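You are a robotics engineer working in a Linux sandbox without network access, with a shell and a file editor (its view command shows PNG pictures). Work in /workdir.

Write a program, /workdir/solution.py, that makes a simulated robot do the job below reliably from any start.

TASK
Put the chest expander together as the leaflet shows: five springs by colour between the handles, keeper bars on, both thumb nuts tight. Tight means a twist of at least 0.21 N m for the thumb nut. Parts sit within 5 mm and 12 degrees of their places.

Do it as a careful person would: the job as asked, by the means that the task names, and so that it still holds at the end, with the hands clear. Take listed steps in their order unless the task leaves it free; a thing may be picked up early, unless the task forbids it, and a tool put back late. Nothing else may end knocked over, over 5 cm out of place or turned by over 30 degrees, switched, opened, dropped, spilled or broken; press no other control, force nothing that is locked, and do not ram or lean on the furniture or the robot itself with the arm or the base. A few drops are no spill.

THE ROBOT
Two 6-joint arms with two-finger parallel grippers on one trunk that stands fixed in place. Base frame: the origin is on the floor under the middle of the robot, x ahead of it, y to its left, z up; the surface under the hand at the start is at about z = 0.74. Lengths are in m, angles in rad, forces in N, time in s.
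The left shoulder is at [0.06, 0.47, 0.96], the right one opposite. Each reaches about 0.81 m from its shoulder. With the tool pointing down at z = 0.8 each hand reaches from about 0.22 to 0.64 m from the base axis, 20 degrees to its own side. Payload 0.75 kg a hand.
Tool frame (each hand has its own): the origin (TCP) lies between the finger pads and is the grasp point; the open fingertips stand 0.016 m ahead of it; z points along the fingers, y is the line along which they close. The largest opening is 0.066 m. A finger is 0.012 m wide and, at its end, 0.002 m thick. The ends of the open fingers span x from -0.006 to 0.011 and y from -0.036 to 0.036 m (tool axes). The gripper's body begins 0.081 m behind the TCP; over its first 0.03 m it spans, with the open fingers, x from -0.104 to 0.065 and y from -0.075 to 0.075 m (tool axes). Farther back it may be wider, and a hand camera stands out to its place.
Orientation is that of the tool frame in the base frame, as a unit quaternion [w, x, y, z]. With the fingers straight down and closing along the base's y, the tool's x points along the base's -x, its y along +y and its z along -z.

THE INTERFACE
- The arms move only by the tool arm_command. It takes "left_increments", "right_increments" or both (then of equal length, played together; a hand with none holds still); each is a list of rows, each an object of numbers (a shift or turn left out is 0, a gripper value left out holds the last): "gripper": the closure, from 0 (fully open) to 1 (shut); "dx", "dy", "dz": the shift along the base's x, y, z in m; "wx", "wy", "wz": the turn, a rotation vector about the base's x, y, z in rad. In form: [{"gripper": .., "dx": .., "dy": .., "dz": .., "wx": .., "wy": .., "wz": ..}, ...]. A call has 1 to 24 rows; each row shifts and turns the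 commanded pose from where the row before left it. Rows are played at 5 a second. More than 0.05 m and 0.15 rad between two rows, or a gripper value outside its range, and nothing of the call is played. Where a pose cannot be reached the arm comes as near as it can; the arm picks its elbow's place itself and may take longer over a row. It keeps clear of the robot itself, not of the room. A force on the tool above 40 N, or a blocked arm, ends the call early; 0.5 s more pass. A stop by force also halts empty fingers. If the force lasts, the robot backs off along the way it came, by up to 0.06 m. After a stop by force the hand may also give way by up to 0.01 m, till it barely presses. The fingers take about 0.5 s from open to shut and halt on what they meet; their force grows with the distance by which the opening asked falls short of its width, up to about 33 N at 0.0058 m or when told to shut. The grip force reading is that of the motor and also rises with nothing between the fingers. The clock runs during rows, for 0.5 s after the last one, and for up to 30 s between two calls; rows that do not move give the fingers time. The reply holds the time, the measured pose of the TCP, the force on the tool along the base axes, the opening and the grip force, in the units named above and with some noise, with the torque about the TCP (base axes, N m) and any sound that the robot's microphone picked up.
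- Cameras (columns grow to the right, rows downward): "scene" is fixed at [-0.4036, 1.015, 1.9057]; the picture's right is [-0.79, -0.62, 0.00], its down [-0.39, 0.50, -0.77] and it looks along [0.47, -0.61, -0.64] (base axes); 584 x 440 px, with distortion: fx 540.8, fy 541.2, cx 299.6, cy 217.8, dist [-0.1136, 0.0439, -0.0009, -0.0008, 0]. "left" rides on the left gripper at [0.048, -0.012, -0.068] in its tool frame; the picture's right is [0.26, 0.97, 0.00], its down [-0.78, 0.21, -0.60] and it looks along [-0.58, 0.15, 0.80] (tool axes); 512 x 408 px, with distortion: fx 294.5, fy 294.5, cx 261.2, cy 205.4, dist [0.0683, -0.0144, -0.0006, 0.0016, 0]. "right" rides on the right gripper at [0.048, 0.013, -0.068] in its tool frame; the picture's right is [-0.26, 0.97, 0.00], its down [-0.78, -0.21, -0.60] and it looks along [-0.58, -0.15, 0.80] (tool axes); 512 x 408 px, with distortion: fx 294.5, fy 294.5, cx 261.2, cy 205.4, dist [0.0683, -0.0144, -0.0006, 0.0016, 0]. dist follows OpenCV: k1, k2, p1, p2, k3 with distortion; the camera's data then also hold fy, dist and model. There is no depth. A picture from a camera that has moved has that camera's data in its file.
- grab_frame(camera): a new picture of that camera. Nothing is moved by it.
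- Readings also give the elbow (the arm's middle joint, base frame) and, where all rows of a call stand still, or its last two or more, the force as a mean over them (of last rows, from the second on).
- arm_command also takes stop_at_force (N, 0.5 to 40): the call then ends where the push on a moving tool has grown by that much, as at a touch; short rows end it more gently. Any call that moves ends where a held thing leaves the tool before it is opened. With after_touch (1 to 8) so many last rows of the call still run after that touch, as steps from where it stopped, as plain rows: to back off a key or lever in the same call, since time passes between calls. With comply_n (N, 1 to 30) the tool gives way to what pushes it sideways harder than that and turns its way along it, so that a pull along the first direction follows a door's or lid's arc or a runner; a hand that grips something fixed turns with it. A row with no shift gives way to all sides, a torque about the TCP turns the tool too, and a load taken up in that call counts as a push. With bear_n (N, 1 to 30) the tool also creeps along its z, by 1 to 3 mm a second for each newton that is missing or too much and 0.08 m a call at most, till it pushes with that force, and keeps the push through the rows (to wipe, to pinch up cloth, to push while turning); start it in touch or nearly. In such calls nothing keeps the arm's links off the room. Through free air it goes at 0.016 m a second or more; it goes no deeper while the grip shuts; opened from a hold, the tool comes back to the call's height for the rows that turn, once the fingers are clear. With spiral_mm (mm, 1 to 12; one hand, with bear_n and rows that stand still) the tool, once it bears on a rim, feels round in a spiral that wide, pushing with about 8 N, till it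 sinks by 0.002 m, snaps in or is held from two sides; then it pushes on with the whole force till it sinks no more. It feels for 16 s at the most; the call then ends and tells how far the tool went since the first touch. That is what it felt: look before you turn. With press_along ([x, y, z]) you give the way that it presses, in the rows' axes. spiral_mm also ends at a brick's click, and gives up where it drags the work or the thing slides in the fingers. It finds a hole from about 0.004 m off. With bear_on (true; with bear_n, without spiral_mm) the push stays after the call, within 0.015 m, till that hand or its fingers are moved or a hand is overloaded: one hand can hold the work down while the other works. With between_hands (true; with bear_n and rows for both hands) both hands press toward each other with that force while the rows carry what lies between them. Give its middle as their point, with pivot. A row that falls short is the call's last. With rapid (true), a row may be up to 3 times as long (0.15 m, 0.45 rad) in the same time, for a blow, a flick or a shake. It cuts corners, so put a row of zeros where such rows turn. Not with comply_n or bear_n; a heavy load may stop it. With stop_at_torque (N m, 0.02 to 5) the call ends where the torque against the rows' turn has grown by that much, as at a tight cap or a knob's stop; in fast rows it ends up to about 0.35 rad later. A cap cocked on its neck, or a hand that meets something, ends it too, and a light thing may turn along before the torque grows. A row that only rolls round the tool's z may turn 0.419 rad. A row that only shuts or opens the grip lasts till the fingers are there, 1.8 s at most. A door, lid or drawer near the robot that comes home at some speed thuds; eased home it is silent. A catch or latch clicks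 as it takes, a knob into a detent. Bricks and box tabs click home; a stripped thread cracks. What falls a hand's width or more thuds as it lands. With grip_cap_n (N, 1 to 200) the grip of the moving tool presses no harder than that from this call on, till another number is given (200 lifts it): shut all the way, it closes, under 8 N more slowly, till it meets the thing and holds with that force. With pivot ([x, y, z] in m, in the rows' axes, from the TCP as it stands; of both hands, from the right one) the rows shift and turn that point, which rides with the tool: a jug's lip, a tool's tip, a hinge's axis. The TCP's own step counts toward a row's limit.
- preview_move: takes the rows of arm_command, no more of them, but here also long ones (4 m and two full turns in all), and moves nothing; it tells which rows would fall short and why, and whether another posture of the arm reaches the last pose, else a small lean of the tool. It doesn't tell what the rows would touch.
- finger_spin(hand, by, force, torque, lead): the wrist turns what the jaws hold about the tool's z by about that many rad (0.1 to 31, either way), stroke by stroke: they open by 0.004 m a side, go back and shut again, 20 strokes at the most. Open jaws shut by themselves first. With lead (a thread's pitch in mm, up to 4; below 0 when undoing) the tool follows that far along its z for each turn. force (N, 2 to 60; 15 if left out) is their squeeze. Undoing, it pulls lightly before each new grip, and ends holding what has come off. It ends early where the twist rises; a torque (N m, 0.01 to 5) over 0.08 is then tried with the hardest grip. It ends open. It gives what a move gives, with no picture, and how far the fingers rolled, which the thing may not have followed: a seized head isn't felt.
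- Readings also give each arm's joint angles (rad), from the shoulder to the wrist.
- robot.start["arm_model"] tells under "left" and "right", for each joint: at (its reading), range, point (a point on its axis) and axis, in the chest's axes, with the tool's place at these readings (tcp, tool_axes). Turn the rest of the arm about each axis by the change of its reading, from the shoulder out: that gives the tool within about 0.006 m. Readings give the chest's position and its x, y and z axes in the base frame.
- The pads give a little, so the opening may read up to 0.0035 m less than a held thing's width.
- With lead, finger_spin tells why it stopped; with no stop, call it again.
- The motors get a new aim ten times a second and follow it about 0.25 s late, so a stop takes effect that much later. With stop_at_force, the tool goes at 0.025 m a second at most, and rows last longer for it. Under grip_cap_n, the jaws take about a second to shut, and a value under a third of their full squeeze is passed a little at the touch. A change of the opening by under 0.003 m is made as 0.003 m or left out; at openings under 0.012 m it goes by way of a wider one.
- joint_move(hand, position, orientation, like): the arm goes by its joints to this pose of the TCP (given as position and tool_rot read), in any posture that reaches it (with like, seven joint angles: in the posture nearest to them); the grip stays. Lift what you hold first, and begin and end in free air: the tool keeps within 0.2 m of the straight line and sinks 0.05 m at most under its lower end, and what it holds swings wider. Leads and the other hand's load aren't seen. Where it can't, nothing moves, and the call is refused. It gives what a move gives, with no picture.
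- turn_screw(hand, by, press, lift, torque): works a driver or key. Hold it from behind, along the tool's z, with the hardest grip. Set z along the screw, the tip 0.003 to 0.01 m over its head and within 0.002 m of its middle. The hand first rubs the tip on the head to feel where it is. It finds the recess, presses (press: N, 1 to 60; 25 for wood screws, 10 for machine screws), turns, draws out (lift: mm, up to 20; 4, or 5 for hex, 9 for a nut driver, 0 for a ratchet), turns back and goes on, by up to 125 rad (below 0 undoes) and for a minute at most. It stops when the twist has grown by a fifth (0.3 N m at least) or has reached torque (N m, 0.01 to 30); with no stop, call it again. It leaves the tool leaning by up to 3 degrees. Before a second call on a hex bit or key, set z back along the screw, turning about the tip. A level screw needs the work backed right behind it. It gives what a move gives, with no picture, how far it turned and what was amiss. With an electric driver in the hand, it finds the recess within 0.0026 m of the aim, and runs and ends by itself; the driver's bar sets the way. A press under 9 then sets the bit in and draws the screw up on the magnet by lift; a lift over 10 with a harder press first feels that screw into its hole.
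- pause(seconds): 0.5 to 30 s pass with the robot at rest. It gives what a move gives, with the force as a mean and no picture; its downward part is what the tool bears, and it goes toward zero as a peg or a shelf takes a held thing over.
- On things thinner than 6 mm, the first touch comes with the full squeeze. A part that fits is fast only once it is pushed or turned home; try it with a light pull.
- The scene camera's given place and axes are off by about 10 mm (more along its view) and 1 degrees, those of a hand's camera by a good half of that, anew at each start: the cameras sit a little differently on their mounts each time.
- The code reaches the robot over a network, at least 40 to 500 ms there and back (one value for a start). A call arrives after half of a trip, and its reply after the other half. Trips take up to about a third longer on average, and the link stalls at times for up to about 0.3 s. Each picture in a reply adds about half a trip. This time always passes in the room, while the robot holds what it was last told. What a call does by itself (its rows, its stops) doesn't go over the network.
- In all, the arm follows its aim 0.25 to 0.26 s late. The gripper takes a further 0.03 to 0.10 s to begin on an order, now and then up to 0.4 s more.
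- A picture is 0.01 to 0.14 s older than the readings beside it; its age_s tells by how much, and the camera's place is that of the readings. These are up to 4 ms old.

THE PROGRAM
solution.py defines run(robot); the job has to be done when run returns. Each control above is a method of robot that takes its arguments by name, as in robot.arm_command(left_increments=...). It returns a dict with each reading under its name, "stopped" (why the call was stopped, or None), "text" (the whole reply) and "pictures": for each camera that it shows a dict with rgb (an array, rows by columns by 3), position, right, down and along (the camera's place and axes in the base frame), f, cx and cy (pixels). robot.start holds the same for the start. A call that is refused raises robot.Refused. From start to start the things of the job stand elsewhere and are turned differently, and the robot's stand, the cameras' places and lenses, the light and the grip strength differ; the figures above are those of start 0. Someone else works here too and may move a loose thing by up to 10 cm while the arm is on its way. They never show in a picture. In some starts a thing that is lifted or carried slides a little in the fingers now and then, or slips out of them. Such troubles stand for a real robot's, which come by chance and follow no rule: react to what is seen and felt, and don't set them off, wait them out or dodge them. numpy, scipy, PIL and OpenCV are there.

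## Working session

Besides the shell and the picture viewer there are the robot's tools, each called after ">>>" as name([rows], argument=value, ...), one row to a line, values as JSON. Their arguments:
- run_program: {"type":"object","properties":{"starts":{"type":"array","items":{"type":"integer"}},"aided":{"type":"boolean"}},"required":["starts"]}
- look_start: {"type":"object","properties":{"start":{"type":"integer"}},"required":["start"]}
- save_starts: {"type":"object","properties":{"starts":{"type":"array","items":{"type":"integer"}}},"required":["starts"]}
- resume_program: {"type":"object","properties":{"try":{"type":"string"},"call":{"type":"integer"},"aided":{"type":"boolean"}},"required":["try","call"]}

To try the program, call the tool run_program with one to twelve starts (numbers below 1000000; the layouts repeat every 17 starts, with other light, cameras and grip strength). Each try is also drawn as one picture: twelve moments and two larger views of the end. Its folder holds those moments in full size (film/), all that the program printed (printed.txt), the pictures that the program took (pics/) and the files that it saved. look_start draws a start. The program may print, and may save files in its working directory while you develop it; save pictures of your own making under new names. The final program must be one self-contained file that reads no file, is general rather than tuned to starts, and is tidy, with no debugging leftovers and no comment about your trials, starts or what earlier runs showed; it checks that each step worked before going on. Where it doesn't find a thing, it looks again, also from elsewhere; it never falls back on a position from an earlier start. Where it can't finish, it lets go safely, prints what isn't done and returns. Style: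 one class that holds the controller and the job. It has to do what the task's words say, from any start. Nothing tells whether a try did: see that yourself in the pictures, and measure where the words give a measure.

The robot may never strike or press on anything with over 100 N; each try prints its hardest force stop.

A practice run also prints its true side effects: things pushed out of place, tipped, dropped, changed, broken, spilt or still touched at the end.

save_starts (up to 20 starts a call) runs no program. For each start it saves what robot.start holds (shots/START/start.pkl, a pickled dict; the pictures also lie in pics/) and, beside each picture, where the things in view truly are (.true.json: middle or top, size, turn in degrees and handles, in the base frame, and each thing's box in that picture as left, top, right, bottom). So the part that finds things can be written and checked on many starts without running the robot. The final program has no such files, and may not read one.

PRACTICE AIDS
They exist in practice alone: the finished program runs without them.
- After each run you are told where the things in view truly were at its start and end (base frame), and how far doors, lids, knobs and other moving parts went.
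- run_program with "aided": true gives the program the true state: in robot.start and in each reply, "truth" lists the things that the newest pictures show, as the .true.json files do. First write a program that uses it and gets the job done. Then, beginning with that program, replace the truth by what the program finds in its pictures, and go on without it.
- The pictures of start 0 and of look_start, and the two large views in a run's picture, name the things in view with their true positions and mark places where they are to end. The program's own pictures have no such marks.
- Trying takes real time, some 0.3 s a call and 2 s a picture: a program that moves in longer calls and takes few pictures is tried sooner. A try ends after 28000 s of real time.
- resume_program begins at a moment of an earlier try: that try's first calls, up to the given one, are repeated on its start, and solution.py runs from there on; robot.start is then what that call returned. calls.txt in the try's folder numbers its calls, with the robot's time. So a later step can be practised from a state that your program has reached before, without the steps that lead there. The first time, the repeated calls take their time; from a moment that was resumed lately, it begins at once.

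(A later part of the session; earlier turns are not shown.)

```bash
cd /workdir/src; cat b_filter.py
```

```text
    def __init__(self, robot):
        self.robot, self.reply = robot, robot.start
        self.random = np.random.default_rng(0)
        self.doubt = np.zeros((0, 0))
        self.arms = self.left, self.right = self.new_arm("left", 1), self.new_arm("right", -1)
        handle, keeper, nut, quarter = handle_shape(), keeper_shape(), nut_shape(), np.pi / 2
        handle.holds = holds([((0, y, 3), yaw, 23.2, 0, False) for y in (14, -14) for yaw in (quarter, -quarter)]
                             + [((-85, 0, 9), yaw, 25.6, 0.15, True) for yaw in (quarter, -quarter)], (0, 0.15, -0.15))
        keeper.holds = holds([((0, 0, 3), yaw, 20, 0, False) for yaw in (quarter, -quarter)], (0, 0.15, -0.15, 0.28, -0.28))
        nut.holds = holds([((4 * np.cos(yaw), 4 * np.sin(yaw), 3.5), yaw, 27.2, 0, False)
                           for yaw in np.arange(12) * np.pi / 6])
        self.barred = handle_shape(barred=True)
        self.barred.holds = [hold for hold in handle.holds if hold.round]
        self.handles = [self.new_part("handle", handle, 2 * np.pi, 0.004, 0.012) for _ in range(2)]
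        self.springs = [self.new_part(colour + " spring", spring_shape(colour), np.pi, 0.019, 0.0)
                        for colour in ("yellow", "blue", "red", "blue", "yellow")]
        for spring in self.springs:
            spring.model.holds = holds([((x, 0, -3.5), yaw, 12.9, 0, True) for x, yaw in ((90, 0), (-90, np.pi))])
        self.boards = [self.new_part(tint + " board", board_shape(tint, rails), np.pi, 0.0, BOARD)
                       for tint, rails in (("beige", ()), ("dark", (-120, 120)))]
        self.keepers = [self.new_part("keeper bar", keeper, np.pi, 0.007, 0.009) for _ in range(2)]
        self.nuts = [self.new_part("thumb nut", nut, 0.0, 0.007, 0.013) for _ in range(2)]
        self.parts = self.boards + self.handles + [self.springs[k] for k in (2, 1, 3, 0, 4)] + self.keepers + self.nuts

    # ------------------------------------------------------------------------------ the filter

    def new_state(self, sigmas):
        first = len(self.doubt)
        self.doubt = np.pad(self.doubt, (0, len(sigmas)))
        self.doubt[first:, first:] = spread(*sigmas)
        return slice(first, first + len(sigmas))

    def new_arm(self, name, side):
        start = self.robot.start
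        model, picture = start["arm_model"][name], start["pictures"][name]
        chest = frame(start["chest position"], np.transpose(start["chest axes"]))
        axes = np.array(model["axis"])[JOINTS] @ chest[:3, :3].T
        arm = SimpleNamespace(
            name=name, side=side, zero=np.array(model["at"])[JOINTS], limits=np.array(model["range"])[JOINTS],
            points=carry(chest, np.array(model["point"])[JOINTS]), axes=axes / np.linalg.norm(axes, axis=1)[:, None],
            home=chest @ step(twist(frame(model["tcp"], np.transpose(model["tool_axes"])))),
            joints=np.array(start[name + "_joint angles"])[JOINTS], width=start[name + "_grip_width"],
            offsets=np.zeros(6), play=np.zeros(6), shift=np.zeros(3), bias=np.zeros(6), band=self.BAND, part=None,
            at_offsets=self.new_state([0.04] * 6), at_play=self.new_state(self.PLAY),
            at_shift=self.new_state([0.004] * 3), at_mount=self.new_state([0.005] * 3 + [0.008] * 3))
        arm.aim = arm.joints
        camera = frame(picture["position"], np.transpose([picture[axis] for axis in ("right", "down", "along")]))
        arm.mount = inverse(chain(arm, arm.joints)[0]) @ step(twist(camera))
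        arm.lens = np.array([[picture["f"], 0, picture["cx"]], [0, picture["f"], picture["cy"]], [0, 0, 1]])
        true_lens = arm.lens + np.diag([0, picture["fy"] - picture["f"], 0])
        arm.grid = cv2.initUndistortRectifyMap(true_lens, np.array(picture["dist"], float), None, arm.lens,
                                               picture["rgb"].shape[1::-1], cv2.CV_32FC1)
        return arm

    def new_part(self, name, model, period, height, rim):
        """period: the turn after which it looks alike; height: its usual place over the table; rim: of its outline."""
        return SimpleNamespace(at=self.new_state([0.0] * 6), name=name, kind=name.split()[-1], model=model,
                               period=period, height=height, rim=rim, home=None, pose=None, holder=None, missing=False)

    def tool(self, arm):
        """Where the tool truly is."""
        return frame(arm.shift) @ chain(arm, arm.joints + arm.offsets + arm.play)[0]

    def tool_rates(self, arm):
        rates = np.zeros((6, len(self.doubt)))
        twists = adjoint(frame(arm.shift)) @ chain(arm, arm.joints + arm.offsets + arm.play)[1]
        rates[:, arm.at_offsets], rates[:, arm.at_play], rates[:3, arm.at_shift] = twists, twists, np.eye(3)
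        return rates

    def camera(self, arm):
        return self.tool(arm) @ arm.mount

    def place(self, part):
        """Where a part is in the room; part.pose is in the tool's frame while a hand holds it."""
        return self.tool(part.holder) @ part.pose if part.holder else part.pose

    def place_rates(self, part):
        rates = self.tool_rates(part.holder) if part.holder else np.zeros((6, len(self.doubt)))
        if part.at:
            rates[:, part.at] = adjoint(self.place(part))
        return rates

    def in_camera(self, arm, part):
        """The part's pose in an arm's camera, and how that changes with the state."""
        camera, place, rates = self.camera(arm), self.place(part), self.tool_rates(arm)
        rates[:, arm.at_mount] = adjoint(camera)
        return inverse(camera) @ place, adjoint(inverse(place)) @ (self.place_rates(part) - rates)

    def correct(self, change):
        for arm in self.arms:
            arm.offsets, arm.play = arm.offsets + change[arm.at_offsets], arm.play + change[arm.at_play]
            arm.shift, arm.mount = arm.shift + change[arm.at_shift], arm.mount @ step(change[arm.at_mount])
        for part in self.parts:
            if part.pose is not None:
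                part.pose = part.pose @ step(change[part.at])

    def fuse(self, expect, measured, info, pull=0.0):
        """Updates the filter with a measured pose; expect() gives the filter's own idea of it, with rates."""
        total = np.zeros(len(self.doubt))
        for _ in range(3):
            expected, rates = expect()
            gain = self.doubt @ rates.T @ np.linalg.inv(np.eye(6) + info @ rates @ self.doubt @ rates.T)
            change = gain @ (info @ (twist(inverse(expected) @ measured) + rates @ total) + pull)
            self.correct(change - total)
            total = change
        self.doubt = self.doubt - gain @ info @ rates @ self.doubt
        self.doubt = (self.doubt + self.doubt.T) / 2

    def absorb(self, reply):
        """Takes in the readings of a reply. A joint that has moved has a new slack."""
        self.reply = reply
        for arm in self.arms:
            joints = np.array(reply[arm.name + "_joint angles"])[JOINTS]
            travel = np.abs(joints - arm.joints)
            arm.joints, arm.width = joints, reply[arm.name + "_grip_width"]
            kept = np.exp(-travel / 0.03)
            arm.play = arm.play * kept
            self.doubt[arm.at_play] *= kept[:, None]
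            self.doubt[:, arm.at_play] *= kept
            self.doubt[arm.at_play, arm.at_play] += np.diag((1 - kept ** 2) * self.PLAY ** 2)
            self.doubt[arm.at_offsets, arm.at_offsets] += np.eye(6) * 0.001 ** 2 * travel.max()
        return reply

    @staticmethod
    def shaken(part, shift, rise):
        """The doubt of a part whose rim may have gone so far sideways and so far up or down."""
        radius = (part.model.high - part.model.low).max() / 2
        roll = min(shift * 50, 0.4) if part.kind == "spring" else rise / radius
        return spread(shift, shift, rise, roll, rise / radius, min(shift / radius, 0.4))

    @staticmethod
    def slid(part, amount):
        """The doubt of a held part that may have slid along the pads or turned between them."""
        lever = adjoint(inverse(part.pose) @ frame(TIP))
        most = [1, 0.0005, 1, 1 if part.holder.hold.round else 0.008, 1, 0.015]
        return lever @ spread(*np.minimum(amount * np.array([0.001, 0.0004, 0.001, 0.03, 0.03, 0.012]), most)) @ lever.T

    def shake(self, parts, shift, rise=0.0):
        for part in parts:
            self.doubt[part.at, part.at] += self.shaken(part, shift, rise)

    def forget(self, part, pose, doubt=0.0):
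        """Gives a part a new pose that owes nothing to what was known of it."""
        self.doubt[part.at], self.doubt[:, part.at] = 0, 0
        self.doubt[part.at, part.at], part.pose, part.holder = doubt, pose, None

    def hand_over(self, part, holder):
        """From now on the part moves with the holder's tool, or with nothing."""
        place, rates = self.place(part), self.place_rates(part)
        part.holder, part.pose = holder, inverse(self.tool(holder)) @ place if holder else place
        change = np.eye(len(self.doubt))
        change[part.at] = adjoint(inverse(place)) @ (rates - (self.tool_rates(holder) if holder else 0))
        self.doubt = change @ self.doubt @ change.T

    # ---------------------------------------------------------------------------------- seeing

    def develop(self, arm, picture):
        """Undistorts a picture, finds the fingers in it and masks them."""
        image = cv2.remap(picture["rgb"].astype(np.float32), *arm.grid, cv2.INTER_CUBIC, None, cv2.BORDER_REPLICATE)
        (xs, ys), (rows, columns) = arm.grid, image.shape[:2]
        valid = (xs > 3) & (xs < columns - 4) & (ys > 2) & (ys < rows - 3)
        valid[[0, -1]], valid[:, [0, -1]] = False, False
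        view = prepare(image, valid)
        view.arm, view.lens, view.fits, view.things = arm, arm.lens, {}, []
        if arm.width > 0.06 and np.trace(self.doubt[arm.at_mount, arm.at_mount][:3, :3]) > 0.0005 ** 2:
            fingers = SimpleNamespace(name="fingers", model=finger_shape(arm.width), pose=np.eye(4), holder=arm, at=None)
            view.things = [(fingers.model, inverse(arm.mount))]
            fit = self.fit(view, fingers, 0.0)
            if fit and fit.support > 0.7:
                self.fuse(lambda: self.in_camera(arm, fingers), fit.pose, fit.info, fit.pull)
        xs, ys = np.meshgrid(np.arange(1.5, columns, 4), np.arange(1.5, rows, 4))
        rays = np.c_[xs.ravel(), ys.ravel(), np.ones(xs.size)] @ np.linalg.inv(arm.lens).T
        hand = hand_shape(arm.width)
        hand.planes.pop()
        covered = hidden(hand, arm.mount[:3, 3], carry(arm.mount, rays), 8e-4).reshape(xs.shape)
        view.valid = valid & (cv2.resize(covered.astype(np.float32), (columns, rows)) < 0.3)
        view.blurred = {}
        return view

    def stage(self, view):
        """Lists everything that may hide a part, posed in the camera's frame."""
        other = self.other(view.arm)
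        things = [(part.model, self.place(part)) for part in self.parts if part.pose is not None]
        back = inverse(self.camera(view.arm))
        view.things = [(model, back @ pose) for model, pose in things + [(hand_shape(other.width), self.tool(other))]]

    def other(self, arm):
        return self.right if arm is self.left else self.left

    @staticmethod
    def in_sight(view, points, things):
        """Which points of the camera's frame are in the picture and not behind one of the things."""
        clear = (points[:, 2] > 0.02) & view.valid[pixels(view, points)]
        for model, pose in things:
            middle, radius = carry(pose, (model.low + model.high) / 2), np.linalg.norm(model.high - model.low) / 2
            nearest = points * np.clip(points @ middle / np.square(points).sum(1), 0, 1)[:, None]
            near = np.flatnonzero(clear & (np.linalg.norm(nearest - middle, axis=1) < radius + 0.005))
            if len(near):
                back = inverse(pose)
                clear[near] = ~hidden(model, back[:3, 3], carry(back, points[near]))
        return clear

    def fit(self, view, part, extra, narrow=None):
        """Looks for a part about where it is expected, with some extra doubt. None if too little of it is in sight."""
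        model = part.model
        expected, rates = self.in_camera(view.arm, part)
        doubt = rates @ self.doubt @ rates.T + extra
        if narrow is not None:
            doubt = np.linalg.solve(np.eye(6) + doubt @ narrow, doubt)
        others = [(m, p) for m, p in view.things if m is not model or np.abs(p - expected).max() > 1e-6]

        def visible(pose):
            chosen = outline(model, inverse(pose)[:3, 3])
            clear = self.in_sight(view, carry(pose, np.vstack([model.points[chosen], model.spots + (0, 0, 5e-4)])),
                                  others + [(model, pose)])
            chosen, spots = chosen[clear[:len(chosen)]], np.flatnonzero(clear[len(chosen):])
            return (chosen, spots) if image_edges(view, model, pose, chosen)[3].sum() > 50 else None

        samples = visible(expected)
        pose = samples and search(view, model, expected, doubt, *samples, self.random)
        for _ in range(2):
            samples = samples and visible(pose)
            if not samples:
                return None
            fit = refine(view, model, pose, expected, doubt, samples[0])
            pose = fit.pose
        spots = samples[1]
        cues = view.cues[(SENSES + model.tints[spots], *pixels(view, carry(pose, model.spots[spots])))]
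        fit.tint = (cues.sum() + 1) / (len(cues) + 1)
        fit.share = len(samples[0]) / len(outline(model, inverse(pose)[:3, 3]))
        return fit

    def unrest(self, part):
        """Four doubts for a part: it has stayed put, or has moved a little, somewhat or much."""
        if part.holder:
            return [self.slid(part, amount) for amount in (0, 0.5, 1.5, 5)]
        return [self.shaken(part, shift, 0 if part.kind in ("handle", "board") else rise)
                for shift, rise in ((0, 0), (0.0015, 0.0003), (0.004, 0.003), (0.015, 0.004))]

    def track(self, view, part, wanted):
        """Follows a known part into a picture. A wanted one is sought further off, too."""
        levels, best = self.unrest(part), None
        self.stage(view)
        for level in range(4 if wanted else 2):
            fit = self.fit(view, part, levels[level])
            if fit and fit.share > 0.6 and fit.support < 0.45:
                part.missing = True
            if fit and fit.tint > 0.35 and not self.taken(view, part, fit) and (
                    not best or fit.support > best.support + 0.05):
                best = fit
            if best and best.support > (0.85 if wanted and not level else 0.78):
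                break
            if level and not part.holder and (not fit or fit.share < 0.2):
                break
        if not best or best.support < (0.63 if wanted else 0.72):
            return
        expected, rates = self.in_camera(view.arm, part)
        lead = best.info @ twist(inverse(expected) @ best.pose) + best.pull

        def evidence(level):
            doubt = rates @ self.doubt @ rates.T + levels[level]
            blend = np.eye(6) + doubt @ best.info
            return lead @ np.linalg.solve(blend, doubt @ lead) / 2 - np.linalg.slogdet(blend)[1] / 2 - 3 * level

        best.level = max(range(len(levels)), key=evidence)
        if wanted or best.level < 2:
            self.doubt[part.at, part.at] += levels[best.level]
            self.accept(view, part, best)

    def accept(self, view, part, fit):
        self.fuse(lambda: self.in_camera(view.arm, part), fit.pose, fit.info, fit.pull)
        view.fits[id(part)], part.missing = fit, False

    def detect(self, view, part):
        """Seeks a part of unknown place all over the table in a picture."""
        corner, pitch = np.array([0.15, view.arm.side * 0.28 - 0.5]), 0.0015
        height = TABLE + part.height
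        above = prepare(*from_above(view, self.camera(view.arm), height + part.rim, corner, (440, 668), pitch))
        scores, headings = match(blurred_cues(above, 2.5)[:, ::2, ::2], part.model, part.period, 2 * pitch)
        rows, columns = np.nonzero((scores == cv2.dilate(scores, np.ones((9, 9)))) & above.valid[::2, ::2])
        doubt = spread(0.2, 0.2, 0.005, 0.4 if part in self.springs else 0.025, 0.025, 1.0)
        if part in self.boards:
            doubt = spread(0.2, 0.2, 0.0003, 0.001, 0.001, 1.0)
        found = []
        for k in np.argsort(-scores[rows, columns])[:6]:
            row, column = rows[k], columns[k]
            if scores[row, column] < 0.7:
                break
            pose = flat(*corner + 2 * pitch * np.array([column, row]), height, headings[row, column])
            self.forget(part, pose, doubt)
            self.stage(view)
            sight = carry(inverse(pose), self.camera(view.arm)[:3, 3])
            narrow = spread(0, 0, 0, 0, 0, 1 / 0.06)
            narrow[:3, :3] = (np.eye(3) - np.outer(sight, sight) / (sight @ sight)) / 0.004 ** 2
            fit = self.fit(view, part, 0.0, narrow)
            self.note(view, part, fit, scores[row, column])
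            if fit and fit.support > 0.68 and fit.tint > 0.45 and fit.share > 0.5 and not self.taken(view, part, fit):
                found.append((fit.support + scores[row, column], k, pose, fit))
        if not found:
            return self.forget(part, None)
        _, _, pose, fit = max(found)
        self.forget(part, pose, doubt)
        self.accept(view, part, fit)

    def taken(self, view, part, fit):
        """Whether another part of the same kind already lies where this one seems to be."""
        spot = carry(self.camera(view.arm), fit.pose[:3, 3])
        return not part.holder and any(
            np.linalg.norm(other.pose[:3, 3] - spot) < 0.012 for other in self.parts
            if other is not part and other.pose is not None and not other.holder and other.kind == part.kind)

    def study(self, view, wanted=()):
        """Follows the known parts that a picture shows well, then seeks the wanted ones of unknown place."""
        eye = self.camera(view.arm)[:3, 3]
        unknown = [part for part in wanted if part.pose is None]
        for part in self.parts:
            if part.pose is not None:
                distance = np.linalg.norm(self.place(part)[:3, 3] - eye)
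                if part in wanted or (eye[2] > TABLE + 0.25 if part in self.boards else distance < 0.33):
                    self.track(view, part, part in wanted)
        for part in unknown:
            self.detect(view, part)
        return all(id(part) in view.fits for part in wanted[:1])

    def note(self, *args):
        pass
```

```bash
cd /workdir/src; cat c_motion.py d_survey.py
```

```text
    # ---------------------------------------------------------------------------------- moving

    def call(self, control, **arguments):
        reply = self.absorb(getattr(self.robot, control)(**arguments))
        if reply["stopped"]:
            for arm in self.arms:
                if arm.name + "_increments" in arguments:
                    arm.aim = arm.joints
        return reply

    def reach(self, arm, goal, near=None, elbow=0.5):
        """The joint readings that put the tool truly at the goal, or None if the arm cannot take that pose well."""
        bearing = -np.arctan2(*(goal[:3, 3] - arm.points[1])[1::-1])
        seed = near if near is not None else np.array([bearing, 0, 1.2, 0, 1.4, bearing + yaw_of(goal) + np.pi])
        joints = solve(arm, frame(-arm.shift) @ goal, seed + arm.offsets)
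        if joints is None:
            return None
        joints = joints - arm.offsets
        joints[5] = wrap(joints[5])
        inside = (joints > arm.limits[:, 0] + 0.06).all() and (joints < arm.limits[:, 1] - 0.06).all()
        return joints if inside and joints[2] > elbow and abs(joints[3]) < 1.5 and joints[4] > 0.25 else None

    def move(self, arm, goal, pace=1.0, touch=False):
        target = self.reach(arm, goal, elbow=0.3)
        if target is None:
            raise RuntimeError(f"the {arm.name} hand cannot reach {goal[:3, 3].round(2)}")
        self.drive(arm, target - arm.play * np.exp(-np.abs(target - arm.joints) / 0.03), pace, touch)

    def drive(self, arm, target, pace=1.0, touch=False):
        """Takes the tool along a straight line to these joint readings, aiming past each joint's friction."""
        start = arm.joints
        begin, end = chain(arm, start)[0], chain(arm, target)[0]
        span = max(np.linalg.norm(end[:3, 3] - begin[:3, 3]) / 0.04, np.abs(target - start).max() / 0.11)
        count = int(np.ceil(1.5 * span / pace + 1e-6))
        rows, before, aim = [], start, chain(arm, arm.aim)[0]
        for share in 0.5 - 0.5 * np.cos(np.pi * np.arange(1, count + 1) / count):
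            joints = start + share * (target - start)
            on_line = frame((begin + share * (end - begin))[:3, 3], chain(arm, joints)[0][:3, :3])
            straight = solve(arm, on_line, joints)
            joints = straight if straight is not None and straight[2] > 0.3 else joints
            sense = np.sign(joints - before) * (np.abs(joints - start) > 0.001)
            before, arm.aim = joints, joints + arm.bias + arm.band * sense
            rows += self.rows(aim, chain(arm, arm.aim)[0])
            aim = chain(arm, arm.aim)[0]
        for first in range(0, len(rows), 24):
            stopped = self.call("arm_command", **{arm.name + "_increments": rows[first:first + 24]})["stopped"]
            if stopped:
                raise RuntimeError(stopped)
        if not touch:
            error, far = target - arm.joints, np.abs(target - start).max() > 0.1
            arm.bias = arm.bias + error * (0.9 if far else 0.3)
            arm.band = np.clip(arm.band + error * sense * (0.03 if far else 0.15), 0.5 * self.BAND, 1.6 * self.BAND)

    @staticmethod
    def rows(begin, end):
        change = np.r_[end[:3, 3] - begin[:3, 3], twist(end @ inverse(begin))[3:]]
        count = int(max(np.linalg.norm(change[:3]) / 0.049, np.linalg.norm(change[3:]) / 0.148)) + 1
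        return [dict(zip(("dx", "dy", "dz", "wx", "wy", "wz"), map(float, change / count))) for _ in range(count)]

    def miss(self, arm, goal, points=((0, 0, 0.012),)):
        """How far these points of the tool are from where the goal would put them."""
        return carry(self.tool(arm), points) - carry(goal, points)

    def nudge(self, arm, goal, points=((0, 0, 0.012),), touch=False, pace=1.0):
        """A small correction. A heavy joint takes part only if it gains more than its sticking costs."""
        tool, twists = self.tool(arm), self.tool_rates(arm)[:, arm.at_offsets]
        weights = np.array([1, 1, 0.5]) / np.sqrt(len(points))
        rates = np.vstack([(twists[:3] + np.cross(twists[3:].T, point).T) * weights[:, None]
                           for point in carry(tool, points)] + [0.04 * twists[3:]])
        gap = np.r_[(-self.miss(arm, goal, points) * weights).ravel(), 0.04 * twist(goal @ inverse(tool))[3:]]
        options = []
        for heavy in itertools.product((0, 1), repeat=3):
            used = np.array(heavy + (1, 1, 1))
            change = np.linalg.lstsq(rates * used, gap, rcond=None)[0]
            cost = np.square(gap - rates @ change).sum() + np.square(rates * used * 0.0025).sum()
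            options.append((cost, heavy, change))
        self.drive(arm, arm.joints + min(options)[2], pace, touch)

    def settle(self, arm, goal, within, points=((0, 0, 0.012),), height=0.0015, tries=10):
        """Corrects the pose until the points are close enough to their places, or the tool proves to be held up."""
        bias, held_up = arm.bias, 0
        for _ in range(tries):
            miss = self.miss(arm, goal, points)
            if np.linalg.norm(miss[:, :2], axis=1).max() < within and abs(miss[:, 2].mean()) < height:
                return True
            held_up = held_up + 1 if miss[:, 2].mean() > height else 0
            if held_up > 3:
                break
            self.nudge(arm, goal, points)
        arm.bias = bias
        return False

    def roll(self, arm, angle, rate=0.4, **options):
        """Turns the wrist alone, clockwise as seen from above. Tells why it was stopped, if it was."""
        count = int(abs(angle) / rate) + 1
        row = dict(zip(("wx", "wy", "wz"), map(float, chain(arm, arm.aim)[0][:3, 2] * angle / count)))
        arm.aim = arm.aim - (0, 0, 0, 0, 0, angle)
        return self.call("arm_command", **{arm.name + "_increments": [row] * count}, **options)["stopped"]

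    def relax(self, arm):
        """Takes back any push, so that the tool stays where it is when the fingers open."""
        self.drive(arm, arm.joints, touch=True)

    def grip(self, arm, width, **options):
        closure = float(np.clip(1 - width / self.OPEN, 0, 1))
        self.call("arm_command", **{arm.name + "_increments": [{"gripper": closure}]}, **options)

    def look(self, arm, *wanted):
        """Takes a picture at rest and learns from it. Tells whether the first wanted part was made out."""
        self.call("pause", seconds=0.5)
        view = self.develop(arm, self.robot.grab_frame(camera=arm.name)["pictures"][arm.name])
        self.view = view
        return self.study(view, wanted)

    def viewpoint(self, arm, spot, distance, yaw=np.pi, tilts=(0, 0.25, 0.5)):
        """A tool pose within reach from which the camera has the spot above the middle of its picture."""
        for tilt, swing in itertools.product(tilts, (0, 0.4, -0.4, 0.8, -0.8)):
            pose = downward((0, 0, 0), yaw + swing, tilt)
            pose = frame(spot - carry(pose @ arm.mount, distance * np.array([0, -0.28, 0.96]))) @ pose
            if self.reach(arm, pose) is not None:
                return pose
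        return None

    def travel(self, arm, goal, pace=1.0):
        """Goes to a pose at a height that clears everything on the table."""
        here = self.tool(arm)
        if np.linalg.norm((goal - here)[:2, 3]) > 0.03 or np.linalg.norm(twist(inverse(here) @ goal)[3:]) > 0.3:
            self.make_room(arm, goal)
            self.rise(arm)
            if goal[2, 3] < self.CLEAR - 0.01:
                self.move(arm, raised(goal, self.CLEAR - goal[2, 3]), pace)
        self.move(arm, goal, pace)

    def make_room(self, arm, goal):
        """Sends the other hand to its side if it is in the way."""
        other = self.other(arm)
        gaps = np.linspace(self.tool(arm)[:2, 3], goal[:2, 3], 9) - self.tool(other)[:2, 3]
        if np.linalg.norm(gaps, axis=1).min() < 0.235 or (arm.side * gaps[:, 1]).min() < 0.12:
            self.rest(other)

    def rise(self, arm):
        here = self.tool(arm)
        if here[2, 3] < self.CLEAR - 0.01:
            self.move(arm, raised(here, self.CLEAR - here[2, 3]), pace=0.5)

    def rest(self, arm):
        self.rise(arm)
        self.move(arm, downward((0.36, arm.side * 0.45, 1.0), np.pi))

    # ---------------------------------------------------------------------------- the overview

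    def survey(self):
        """Finds all parts, calibrates both arms on them and maps the bare table."""
        for arm in self.arms:
            self.grip(arm, self.OPEN)
            self.rest(arm)
        views = []

        def look_from(arm, pose, parts):
            if pose is not None:
                self.travel(arm, pose)
                self.look(arm, *parts)
                views.append((arm, arm.joints, SimpleNamespace(image=self.view.image, valid=self.view.valid, lens=arm.lens)))

        lots = self.handles + self.keepers + self.nuts, self.springs
        for arm, board, parts in zip(self.arms, self.boards, lots):
            for x, y, z in itertools.product((0.33, 0.42, 0.25), (0.35, 0.25, 0.45), (1.08, 1.0)):
                if board.pose is None:
                    look_from(arm, downward((x, arm.side * y, z), np.pi), [board])
            if board.pose is None:
                raise RuntimeError(f"the {board.name} is not to be seen")
            for x, y, distance, swing in ((0, 0, 0.38, 0), (-0.04, 0.05, 0.3, 0.5), (0.02, 0, 0.3, -0.5),
                                          (-0.05, -0.17, 0.36, 0), (-0.1, -0.3, 0.42, -0.2)):
                spot = board.pose[:3, 3] + (x, arm.side * y, 0)
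                look_from(arm, self.viewpoint(arm, spot, distance, np.pi + arm.side * swing), [board] + parts)
        for part in self.parts:
            if part.pose is None:
                self.find(part)
        self.map_table(views)

    def find(self, part):
        """Seeks a part, first about where it was last seen, then over both halves of the table."""
        spots = [] if part.pose is None else [np.r_[part.pose[:2, 3], TABLE]] * 2
        middle = (self.boards[0].pose[:3, 3] + self.boards[1].pose[:3, 3]) / 2
        side = -1 if part in self.springs else 1
        spots += [middle + (x, half * y, 0) for half in (side, -side) for y in (0.33, 0.13, 0.48) for x in (-0.07, 0.08)]
        for k, spot in enumerate(spots):
            arm = min(self.arms, key=lambda arm: self.distance(arm, spot[:2]))
            pose = self.viewpoint(arm, spot, 0.3, np.pi + (0.35 if k % 2 else -0.35))
            if pose is None:
                continue
            self.travel(arm, pose)
            if part.pose is None or not self.look(arm, part):
                self.forget(part, None)
                self.look(arm, part)
            if part.pose is not None:
                return
        raise RuntimeError(f"a {part.name} is not to be seen")

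    @staticmethod
    def footprint(parts, poses=None, margin=0.0):
        """The cells of the map that these parts cover."""
        cells = np.zeros(MAP_SIZE[::-1], np.uint8)
        for part, pose in zip(parts, poses or [part.pose for part in parts]):
            (x0, y0, _), (x1, y1, _) = part.model.low - margin, part.model.high + margin
            corners = carry(pose, [(x0, y0, 0), (x1, y0, 0), (x1, y1, 0), (x0, y1, 0)])[:, :2]
            cv2.fillConvexPoly(cells, np.rint((corners - MAP_CORNER) / MAP_PITCH).astype(np.int32), 1)
        return cells > 0

    def map_table(self, views):
        """Marks the cells that have the table's own colour, or that only a part or a board covers."""
        covered = self.footprint(self.parts, margin=0.012)
        around = self.footprint(self.boards, margin=0.05) & ~covered
        votes = np.zeros(covered.shape)
        for arm, joints, view in views:
            camera = frame(arm.shift) @ chain(arm, joints + arm.offsets)[0] @ arm.mount
            view.image = cv2.GaussianBlur(view.image, (0, 0), 1.2)
            image, valid = from_above(view, camera, TABLE, MAP_CORNER, MAP_SIZE, MAP_PITCH)
            if (valid & around).sum() > 200:
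                ratio = np.log(image.clip(5) / np.median(image[valid & around], axis=0))
                alike = (np.ptp(ratio, axis=2) < 0.17) & (np.abs(ratio.mean(2) + 0.05) < 0.45)
                votes += valid * np.where(alike, 1.5, -1)
        bare = cv2.morphologyEx((votes > 0).astype(np.uint8), cv2.MORPH_OPEN, np.ones((3, 3)))
        count, labels = cv2.connectedComponents(bare)
        bare = np.isin(labels, [k for k in range(1, count) if (labels[around] == k).sum() > 50])
        hull = np.zeros(bare.shape, np.uint8)
        cv2.fillConvexPoly(hull, cv2.convexHull(np.argwhere(bare | self.footprint(self.boards))[:, ::-1].astype(np.int32)), 1)
        self.table = cv2.morphologyEx((bare | covered).astype(np.uint8), cv2.MORPH_CLOSE, np.ones((5, 5))) & hull > 0
```

```bash
cd /workdir/src; cat e_handle.py f_job.py
```

```text
    # ------------------------------------------------------------------- taking and laying down

    @staticmethod
    def level(pose):
        return flat(*pose[:3, 3], yaw_of(pose))

    def grasp_frame(self, part):
        """The part's pose as the holds are reckoned from it: a spring's roll and a doubtful slant do not count."""
        if part in self.nuts and part.holder:
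            return frame(part.pose[:3, 3], part.holder.hold.pose[:3, :3].T)
        if part in self.springs:
            along = part.pose[:3, 0]
            across = np.cross((0, 0, -1 if part.holder else 1), along)
            across /= np.linalg.norm(across)
            return frame(part.pose[:3, 3], np.c_[along, across, np.cross(along, across)])
        return self.level(part.pose) if not part.holder and part.pose[2, 2] > 0.998 else part.pose

    def carrying(self, arm, goal, rise=0.0):
        """The tool pose that has the held part so far above the goal."""
        return raised(goal, rise) @ inverse(self.grasp_frame(arm.part))

    @staticmethod
    def alike(part, pose):
        """All poses in which the part would lie just as in this one."""
        return [pose @ flat(0, 0, 0, yaw) for yaw in np.arange(0, 6.2, part.period or np.pi / 6)]

    def crowded(self, part, tool, width):
        """Whether the opened fingers would meet another part."""
        points = np.array([(x * (1 + rise / 25), side * (width / 2 + thick * (0.002 + rise * 4.5e-4)), 0.016 - rise * 1e-3)
                           for x in (-0.004, 0.003, 0.01) for side in (1, -1) for thick in (0, 1) for rise in (0, 6, 12, 20, 30)])
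        return any(inside(other.model, carry(inverse(other.pose) @ tool, points), 5e-4) for other in self.parts
                   if other is not part and other not in self.boards and other.pose is not None and not other.holder)

    def ways(self, arm, part, start, goal):
        """The cost of each hold for carrying a part from start to goal, and the goal's best form for it."""
        poses = np.array([hold.pose for hold in part.model.holds])
        goals = self.alike(part, goal)
        there = np.array([strain(arm, goal @ poses) for goal in goals])
        costs = np.array([hold.cost for hold in part.model.holds]) + strain(arm, start @ poses) + there.min(0)
        return costs, [goals[k] for k in there.argmin(0)]

    def best_way(self, part, goal, arms, suits=lambda hold, end: True):
        """Arm, hold and goal for one carry, or None if no single arm can do it."""
        start, options = self.grasp_frame(part), []
        for arm in arms:
            costs, goals = self.ways(arm, part, start, goal)
            options += [(cost, arm, hold, end) for cost, hold, end in zip(costs, part.model.holds, goals)
                        if cost < np.inf and suits(hold, end)]
        for cost, arm, hold, end in sorted(options, key=lambda option: option[0]):
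            if all(self.reach(arm, raised(pose @ hold.pose, rise), elbow=0.42) is not None
                   for pose in (start, end) for rise in (0, 0.08)) and not self.crowded(part, start @ hold.pose, hold.width + 0.008):
                return SimpleNamespace(cost=cost, arm=arm, hold=hold, goal=end)
        return None

    def free_poses(self, model, height, ignored, yaws, rank, margin, count=12):
        """For each heading, the best-ranked places where a model fits on the bare table."""
        others = [part for part in self.parts if part not in ignored and part.pose is not None and not part.holder]
        free = (self.table & ~self.footprint(others, margin=margin)).astype(np.uint8)
        for yaw in yaws:
            (x0, y0, _), (x1, y1, _) = model.low, model.high
            corners = carry(flat(0, 0, 0, yaw), [(x0, y0, 0), (x1, y0, 0), (x1, y1, 0), (x0, y1, 0)])[:, :2] / MAP_PITCH
            half = int(np.abs(corners).max()) + 1
            kernel = cv2.fillConvexPoly(np.zeros((2 * half + 1,) * 2, np.uint8), np.rint(corners + half).astype(np.int32), 1)
            places = MAP_CORNER + MAP_PITCH * np.argwhere(cv2.erode(free, kernel, borderValue=0))[:, ::-1]
            for k in np.argsort(rank(places, yaw))[:count * 4:4]:
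                yield flat(*places[k], height, yaw)

    def distance(self, arm, places):
        return np.linalg.norm(places - arm.points[1][:2], axis=-1)

    def stopover(self, part, goal, last):
        """A way to a free place from which the last arm can take the part on to its goal."""
        start = self.grasp_frame(part)
        first = min(self.arms, key=lambda arm: self.distance(arm, start[:2, 3]))
        padded = SimpleNamespace(low=part.model.low - 0.011, high=part.model.high + 0.011)
        options = []
        for pose in self.free_poses(padded, TABLE + (0.0075 if part in self.springs else 0), [part],
                                    np.arange(0, part.period or 0.1, np.pi / 6),
                                    lambda places, yaw: np.maximum(np.maximum(self.distance(first, places), self.distance(last, places)), 0.55)
                                    + 0.05 * np.linalg.norm(places - start[:2, 3], axis=1), 0.015):
            options.append((self.ways(first, part, start, pose)[0].min() + self.ways(last, part, pose, goal)[0].min(), pose))
        for cost, pose in sorted(options, key=lambda option: option[0])[:8]:
            way = cost < np.inf and self.best_way(part, pose, [first])
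            if way:
                return way
        raise RuntimeError(f"a {part.name} is out of reach")

    def grasp(self, part, way, margin=0.006):
        """Shuts the fingers on a part, after a look from above and another from close by."""
        arm, hold = way.arm, way.hold
        goal = self.grasp_frame(part) @ hold.pose
        for rise in (0.08, 0.022):
            self.travel(arm, raised(goal, rise))
            if not self.look(arm, part):
                part.missing = True
                raise RuntimeError("it is not where it was")
            before, goal = goal, self.grasp_frame(part) @ hold.pose
            if np.abs(twist(inverse(before) @ goal) / ([0.012] * 3 + [0.12] * 3)).max() > 1:
                raise RuntimeError("it has been moved")
        self.grip(arm, hold.width + 2 * margin)
        self.settle(arm, raised(goal, 0.018), 0.0015, height=0.003)
        self.move(arm, raised(goal, 0.003))
        self.settle(arm, goal, 0.001, height=0.001, tries=5)
        self.shake([part], 0.0005)
        if np.linalg.norm(self.miss(arm, goal)) > 0.0035:
            raise RuntimeError("the fingers do not get to it")
        self.grip(arm, 0.0)
        self.report("gripped", part, mm(arm.width), six(inverse(goal) @ self.tool(arm)))
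        if not -0.005 < arm.width - hold.width < 0.003:
            self.grip(arm, hold.width + 2 * margin)
            raise RuntimeError("the fingers missed it")
        # The shut fingers have centred the part and squared it to their faces.
        tips = self.tool(arm) @ frame(TIP)
        off = twist(inverse(tips) @ self.grasp_frame(part) @ hold.pose @ frame(TIP))
        off *= (0, 1, 0, 0, 0, part.period > 0)
        off[3] = 0 if hold.round else np.arcsin((inverse(tips) @ part.pose)[1, 2])
        self.forget(part, frame(TIP) @ step(-off) @ inverse(tips) @ part.pose)
        part.holder, arm.part, arm.hold = arm, part, hold
        self.doubt[part.at, part.at] += self.slid(part, 1.0)

    def pick(self, part, way):
        if part.pose[2, 3] < TABLE + BOARD + 0.003:
            part.home = self.level(part.pose)
        self.grasp(part, way)
        self.move(way.arm, raised(self.tool(way.arm), 0.035), pace=0.4)

    def check_hold(self, arm, *others):
        """Checks by the opening and by a picture that the part is in the hand, and learns how it sits there."""
        part = arm.part
        if arm.width < arm.hold.width - 0.006:
            raise RuntimeError("it has slipped out")
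        seen = self.look(arm, part, *others)
        self.report("held", part, mm(arm.width), six(part.pose @ arm.hold.pose))
        return seen

    def let_go(self, arm, margin=0.004):
        """Opens a little, rises clear, and only then opens wide."""
        part, arm.part = arm.part, None
        self.hand_over(part, None)
        self.shake([part], 0.0008, 0.002)
        self.grip(arm, arm.hold.width + 2 * margin)
        self.move(arm, raised(self.tool(arm), 0.03), pace=0.4)
        self.grip(arm, self.OPEN)
        self.move(arm, raised(self.tool(arm), 0.04))

    def lay(self, arm, goal, within=0.002, watched=False):
        """Lays the held part down; goal() tells where. The other hand's camera may help."""
        part = arm.part
        if np.linalg.norm(self.miss(arm, self.carrying(arm, goal()))[0, :2]) > 0.02:
            self.travel(arm, self.carrying(arm, goal(), 0.04), pace=0.7)
            self.check_hold(arm)
            self.move(arm, self.carrying(arm, goal(), 0.007), pace=0.5)
        else:
            self.move(arm, raised(self.tool(arm), 0.004), pace=0.5)
            self.check_hold(arm)
        if watched:
            self.look(self.other(arm), *self.handles)
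        corners = carry(part.pose, np.array([part.model.low, part.model.high]) * (1, 1, 0))
        self.settle(arm, self.carrying(arm, goal(), 0.0025), within, corners, 0.001)
        self.report("laid", part, six(inverse(goal()) @ self.place(part)), self.reply[arm.name + "_contact_force"])
        self.let_go(arm)
        self.rests(part, goal()[2, 3])
        part.missing = not self.look(arm, part)
        self.report("lies", part, six(inverse(goal()) @ self.place(part)))

    def rests(self, part, height):
        """Tells the filter that a part lies level at this height."""
        self.fuse(lambda: (part.pose, adjoint(inverse(part.pose)) @ self.place_rates(part)),
                  flat(*part.pose[:2, 3], height, yaw_of(part.pose)), spread(0, 0, 1 / 0.0002, 1 / 0.002, 1 / 0.002, 0))

    def off(self, part, goal):
        """How far the rim of a part is from where the goal would have it."""
        corners = np.array(list(itertools.product(*zip(part.model.low, part.model.high))))
        if not part.period:
            return np.linalg.norm(part.pose[:3, 3] - goal[:3, 3])
        return min(np.linalg.norm(carry(part.pose, corners) - carry(pose, corners), axis=1).max()
                   for pose in self.alike(part, goal))

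    def bring(self, part, goal, arm, within=0.002, watched=False):
        """One carry toward a place on the table: to the place itself, or else to a stopover on the way there."""
        near = self.off(part, goal()) < 0.018
        way = self.best_way(part, goal(), [arm], lambda hold, end: not near or np.trace(inverse(end) @ part.pose) > 3)
        if way and way.cost < 1:
            turned = inverse(goal()) @ way.goal
            if watched:
                self.watch(self.other(arm))
            (self.grasp if near else self.pick)(part, way)
            self.lay(arm, lambda: goal() @ turned, within, watched)
        else:
            way = self.stopover(part, goal(), arm)
            self.report("stopover", part, way.arm.name, six(way.goal), way.hold.tilt, way.hold.lean)
            self.pick(part, way)
            self.lay(way.arm, lambda: way.goal)

    def choose_site(self):
        """The middle of the expander, x toward the left handle: on bare table, each stud well within an arm's reach."""
        core = SimpleNamespace(low=WHOLE.low + (0, 0.006, 0), high=WHOLE.high - (0, 0.006, 0))
        ignored = self.handles + self.keepers + self.nuts + self.springs

        def rank(places, yaw):
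            half = 0.12 * np.array([np.cos(yaw), np.sin(yaw)])
            far = np.maximum(self.distance(self.left, places + half), self.distance(self.right, places - half))
            return np.maximum(far, 0.53) + 0.03 * abs(yaw - np.pi / 2) + 0.05 * far

        options = [(rank(pose[:2, 3], yaw_of(pose)) - 2 * margin, pose) for margin in (0.012, 0.008, 0.004)
                   for pose in self.free_poses(core, TABLE, ignored, np.radians(np.arange(30, 151, 3)), rank, margin, 1)]
        if not options:
            raise RuntimeError("there is no room on the table")
        return min(options, key=lambda option: option[0])[1]

    def parking(self, part, arm):
        """A free place beside the work, well within an arm's reach."""
        def rank(places, yaw):
            aside = np.linalg.norm(places - self.site[:2, 3], axis=1)
            return np.abs(self.distance(arm, places) - 0.42) + 0.1 * aside + 10 * np.maximum(0.3 - aside, 0)

        padded = SimpleNamespace(low=part.model.low - 0.02, high=part.model.high + 0.02)
        return next(self.free_poses(padded, TABLE, [part], [np.pi / 2], rank, 0.01))

    def report(self, *args):
        pass


    # ---------------------------------------------------------------------------- the assembly

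    def handle_of(self, arm):
        return self.handles[arm is self.right]

    def watch(self, arm):
        """Points an arm's camera along the springs, from beyond the pegs of its handle."""
        handle = self.handle_of(arm)
        pose = self.viewpoint(arm, carry(handle.pose, (0, 0, 0.02)), 0.2, yaw_of(handle.pose) + np.pi, (0.4, 0.25))
        if pose is None:
            raise RuntimeError("the handle is out of reach")
        if np.abs(twist(inverse(pose) @ self.tool(arm)) / ([0.015] * 3 + [0.1] * 3)).max() > 1:
            self.travel(arm, pose)

    def facing(self):
        """The second handle's place."""
        return self.level(self.handles[0].pose) @ flat(0.24, 0, 0, np.pi)

    def pegs(self, spring):
        """Where the spring's eyes belong: right, then left."""
        y = 0.028 * (self.springs.index(spring) - 2)
        return np.array([carry(self.handles[k].pose, (0, side * y, 0.01125)) for k, side in ((1, -1), (0, 1))])

    def mismatch(self):
        """How far the pegs are from a spring's length apart; sideways counts half."""
        spans = [abs(np.linalg.norm(np.diff(self.pegs(spring), axis=0)) - 0.24) for spring in self.springs]
        return max(*spans, np.linalg.norm((self.handles[1].pose - self.facing())[:3, 3]) / 2,
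                   0.02 * abs(wrap(yaw_of(self.handles[1].pose) - yaw_of(self.facing()))))

    def seat(self, part):
        """The part's pose in the finished expander."""
        if part in self.springs:
            right, left = self.pegs(part)
            return flat(*(left + right) / 2, np.arctan2(*(left - right)[1::-1]))
        lot, height = (self.keepers, 0.0125) if part in self.keepers else (self.nuts, 0.0215)
        return self.level(self.handles[lot.index(part)].pose) @ flat(0, 0, height)

    def is_seated(self, part):
        if part in self.springs:
            eyes = carry(part.pose, EYES)
            return min(np.linalg.norm(order - self.pegs(part), axis=1).max() for order in (eyes, eyes[::-1])) < 0.005
        return self.off(part, self.seat(part)) < 0.004

    def way_to_seat(self, part, arm):
        """The way for an arm to take a part straight to its seat: nuts held upright, springs by their right end."""
        seat = self.seat(part)

        def suits(hold, end):
            if part in self.springs:
                return (inverse(seat) @ end @ hold.pose)[0, 3] < 0
            return not hold.lean and (part in self.keepers or not hold.tilt)

        return self.best_way(part, seat, [arm], suits)

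    def in_the_way(self, part):
        return (self.footprint([part], margin=0.01) & self.footprint([SimpleNamespace(model=WHOLE)], [self.site])).any()

    def park(self, part, arm):
        spot = self.parking(part, arm)
        self.bring(part, lambda: spot, arm)

    def mate(self, part, arm, marks, entry, depth):
        """Picks a part and lowers it over its pegs, which it meets at the entry's height over its seat, to that depth."""
        way, other = self.way_to_seat(part, arm), self.other(arm)
        if way is None:
            raise RuntimeError("it is out of reach")
        turned = inverse(self.seat(part)) @ way.goal
        self.pick(part, way)
        self.watch(other)

        def goal(rise):
            return self.carrying(arm, self.seat(part) @ turned, rise)

        def gaps():
            return carry(self.place(part), marks) - carry(self.seat(part) @ turned, marks)

        def observe(what):
            seen = self.check_hold(arm, self.handle_of(arm))
            seen |= self.look(other, part, self.handle_of(other if part in self.springs else arm))
            self.report(what, part, mm(gaps()).ravel(), six(part.pose @ arm.hold.pose))
            if not seen:
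                raise RuntimeError("it cannot be made out in the hand")
            if abs(self.tool(arm)[2, 2]) < 0.85 or abs(part.pose[1, 2]) > 0.35:
                raise RuntimeError("it sits askew in the hand")
            if part in self.springs and abs(np.linalg.norm(np.diff(self.pegs(part), axis=0)) - 0.24) > 0.003:
                raise RuntimeError("the handles have shifted")

        self.travel(arm, goal(entry + 0.02), pace=0.6)
        for _ in range(4):
            observe("over")
            self.move(arm, goal(entry + 0.007), pace=0.5)
            for _ in range(3):
                self.settle(arm, goal(entry + 0.003), 0.0007, carry(part.pose, marks))
                observe("hover")
                if np.linalg.norm(gaps()[:, :2], axis=1).max() < 0.0015:
                    break
            self.settle(arm, goal(entry + 0.003), 0.0006, carry(part.pose, marks), 0.002)
            stuck = 0
            while gaps()[:, 2].mean() > depth + 0.003 and stuck < 4:
                height = gaps()[:, 2].mean()
                self.nudge(arm, goal(max(depth, height - 0.011)), carry(part.pose, marks), touch=True, pace=0.25)
                stuck += gaps()[:, 2].mean() > height - 0.003
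                self.report("lowered", part, mm(gaps()).ravel(), self.reply[arm.name + "_contact_force"])
            self.doubt[part.at, part.at] += self.slid(part, 0.5)
            observe("down")
            if np.linalg.norm(gaps()[:, :2], axis=1).max() < 0.004 and gaps()[:, 2].max() < depth + 0.005:
                return
            self.move(arm, raised(self.tool(arm), entry + 0.012 - gaps()[:, 2].min()), pace=0.4)
        raise RuntimeError("it does not go on")

    def put_on(self, part, arm, marks, entry):
        self.mate(part, arm, marks, entry, 0.0015)
        self.let_go(arm)
        part.missing = not self.look(arm, part, *self.handles)
        self.report("sits", part, six(inverse(self.seat(part)) @ part.pose), self.is_seated(part), mm(self.mismatch()))

    def put_spring(self, spring):
        self.put_on(spring, self.right, EYES, 0.023 if spring is self.springs[2] else 0.012)

    # --------------------------------------------------------------------------------- the job

    def steps(self):
        """The steps that are not done, as names and actions, in the leaflet's order."""
        first, second = self.handles
        start = self.site @ flat(0.12, 0, 0, np.pi)
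        barred = any(self.is_seated(keeper) for keeper in self.keepers)
        loose = [] if barred else [k for k in (2, 1, 3, 0, 4) if not self.is_seated(self.springs[k])]
        if len(loose) == 5 and self.off(first, start) > 0.015:
            yield "the first handle", partial(self.bring, first, lambda: start, self.left)
        if loose and self.mismatch() > (0.0017 if len(loose) == 5 else 0.0024):
            yield "the second handle", partial(self.bring, second, self.facing, self.right, 0.0007, True)
        for arm, *parts in zip(self.arms, self.keepers, self.nuts):
            for part in parts:
                if not self.is_seated(part) and (loose and self.in_the_way(part) or not self.way_to_seat(part, arm)):
                    yield f"fetching the {arm.name} {part.name}", partial(self.park, part, arm)
        for k in loose:
            yield f"spring {k + 1} ({self.springs[k].name})", partial(self.put_spring, self.springs[k])
        for arm, keeper in zip(self.arms, self.keepers):
            if not self.is_seated(keeper):
                yield f"the {arm.name} keeper bar", partial(self.put_on, keeper, arm, HOLES, 0.0205)

    def recover(self):
        """Brings both hands up empty and finds whatever has gone missing."""
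        for arm in self.arms:
            self.rise(arm)
            part = arm.part
            if part and arm.width < arm.hold.width - 0.006:
                self.hand_over(part, None)
                arm.part, part.missing = None, True
            elif part:
                home = self.slot() if part in self.springs else part.home
                home = min(self.alike(part, home), key=lambda pose: strain(arm, self.carrying(arm, pose)))
                self.lay(arm, lambda: home)
            if arm.width < self.OPEN - 0.004:
                self.grip(arm, self.OPEN)
        for part in self.parts:
            if part.pose is None or part.missing:
                self.find(part)

    def slot(self):
        """A free place on the rails of the spring board."""
        slots = [self.boards[1].pose @ flat(0, 0.042 * k, 0.01925) for k in range(-2, 3)]
        others = np.array([spring.pose[:3, 3] for spring in self.springs if spring.pose is not None and not spring.holder])
        return max(slots, key=lambda slot: np.linalg.norm(others - slot[:3, 3], axis=1).min())

    def report(self, *args):
        pass
```

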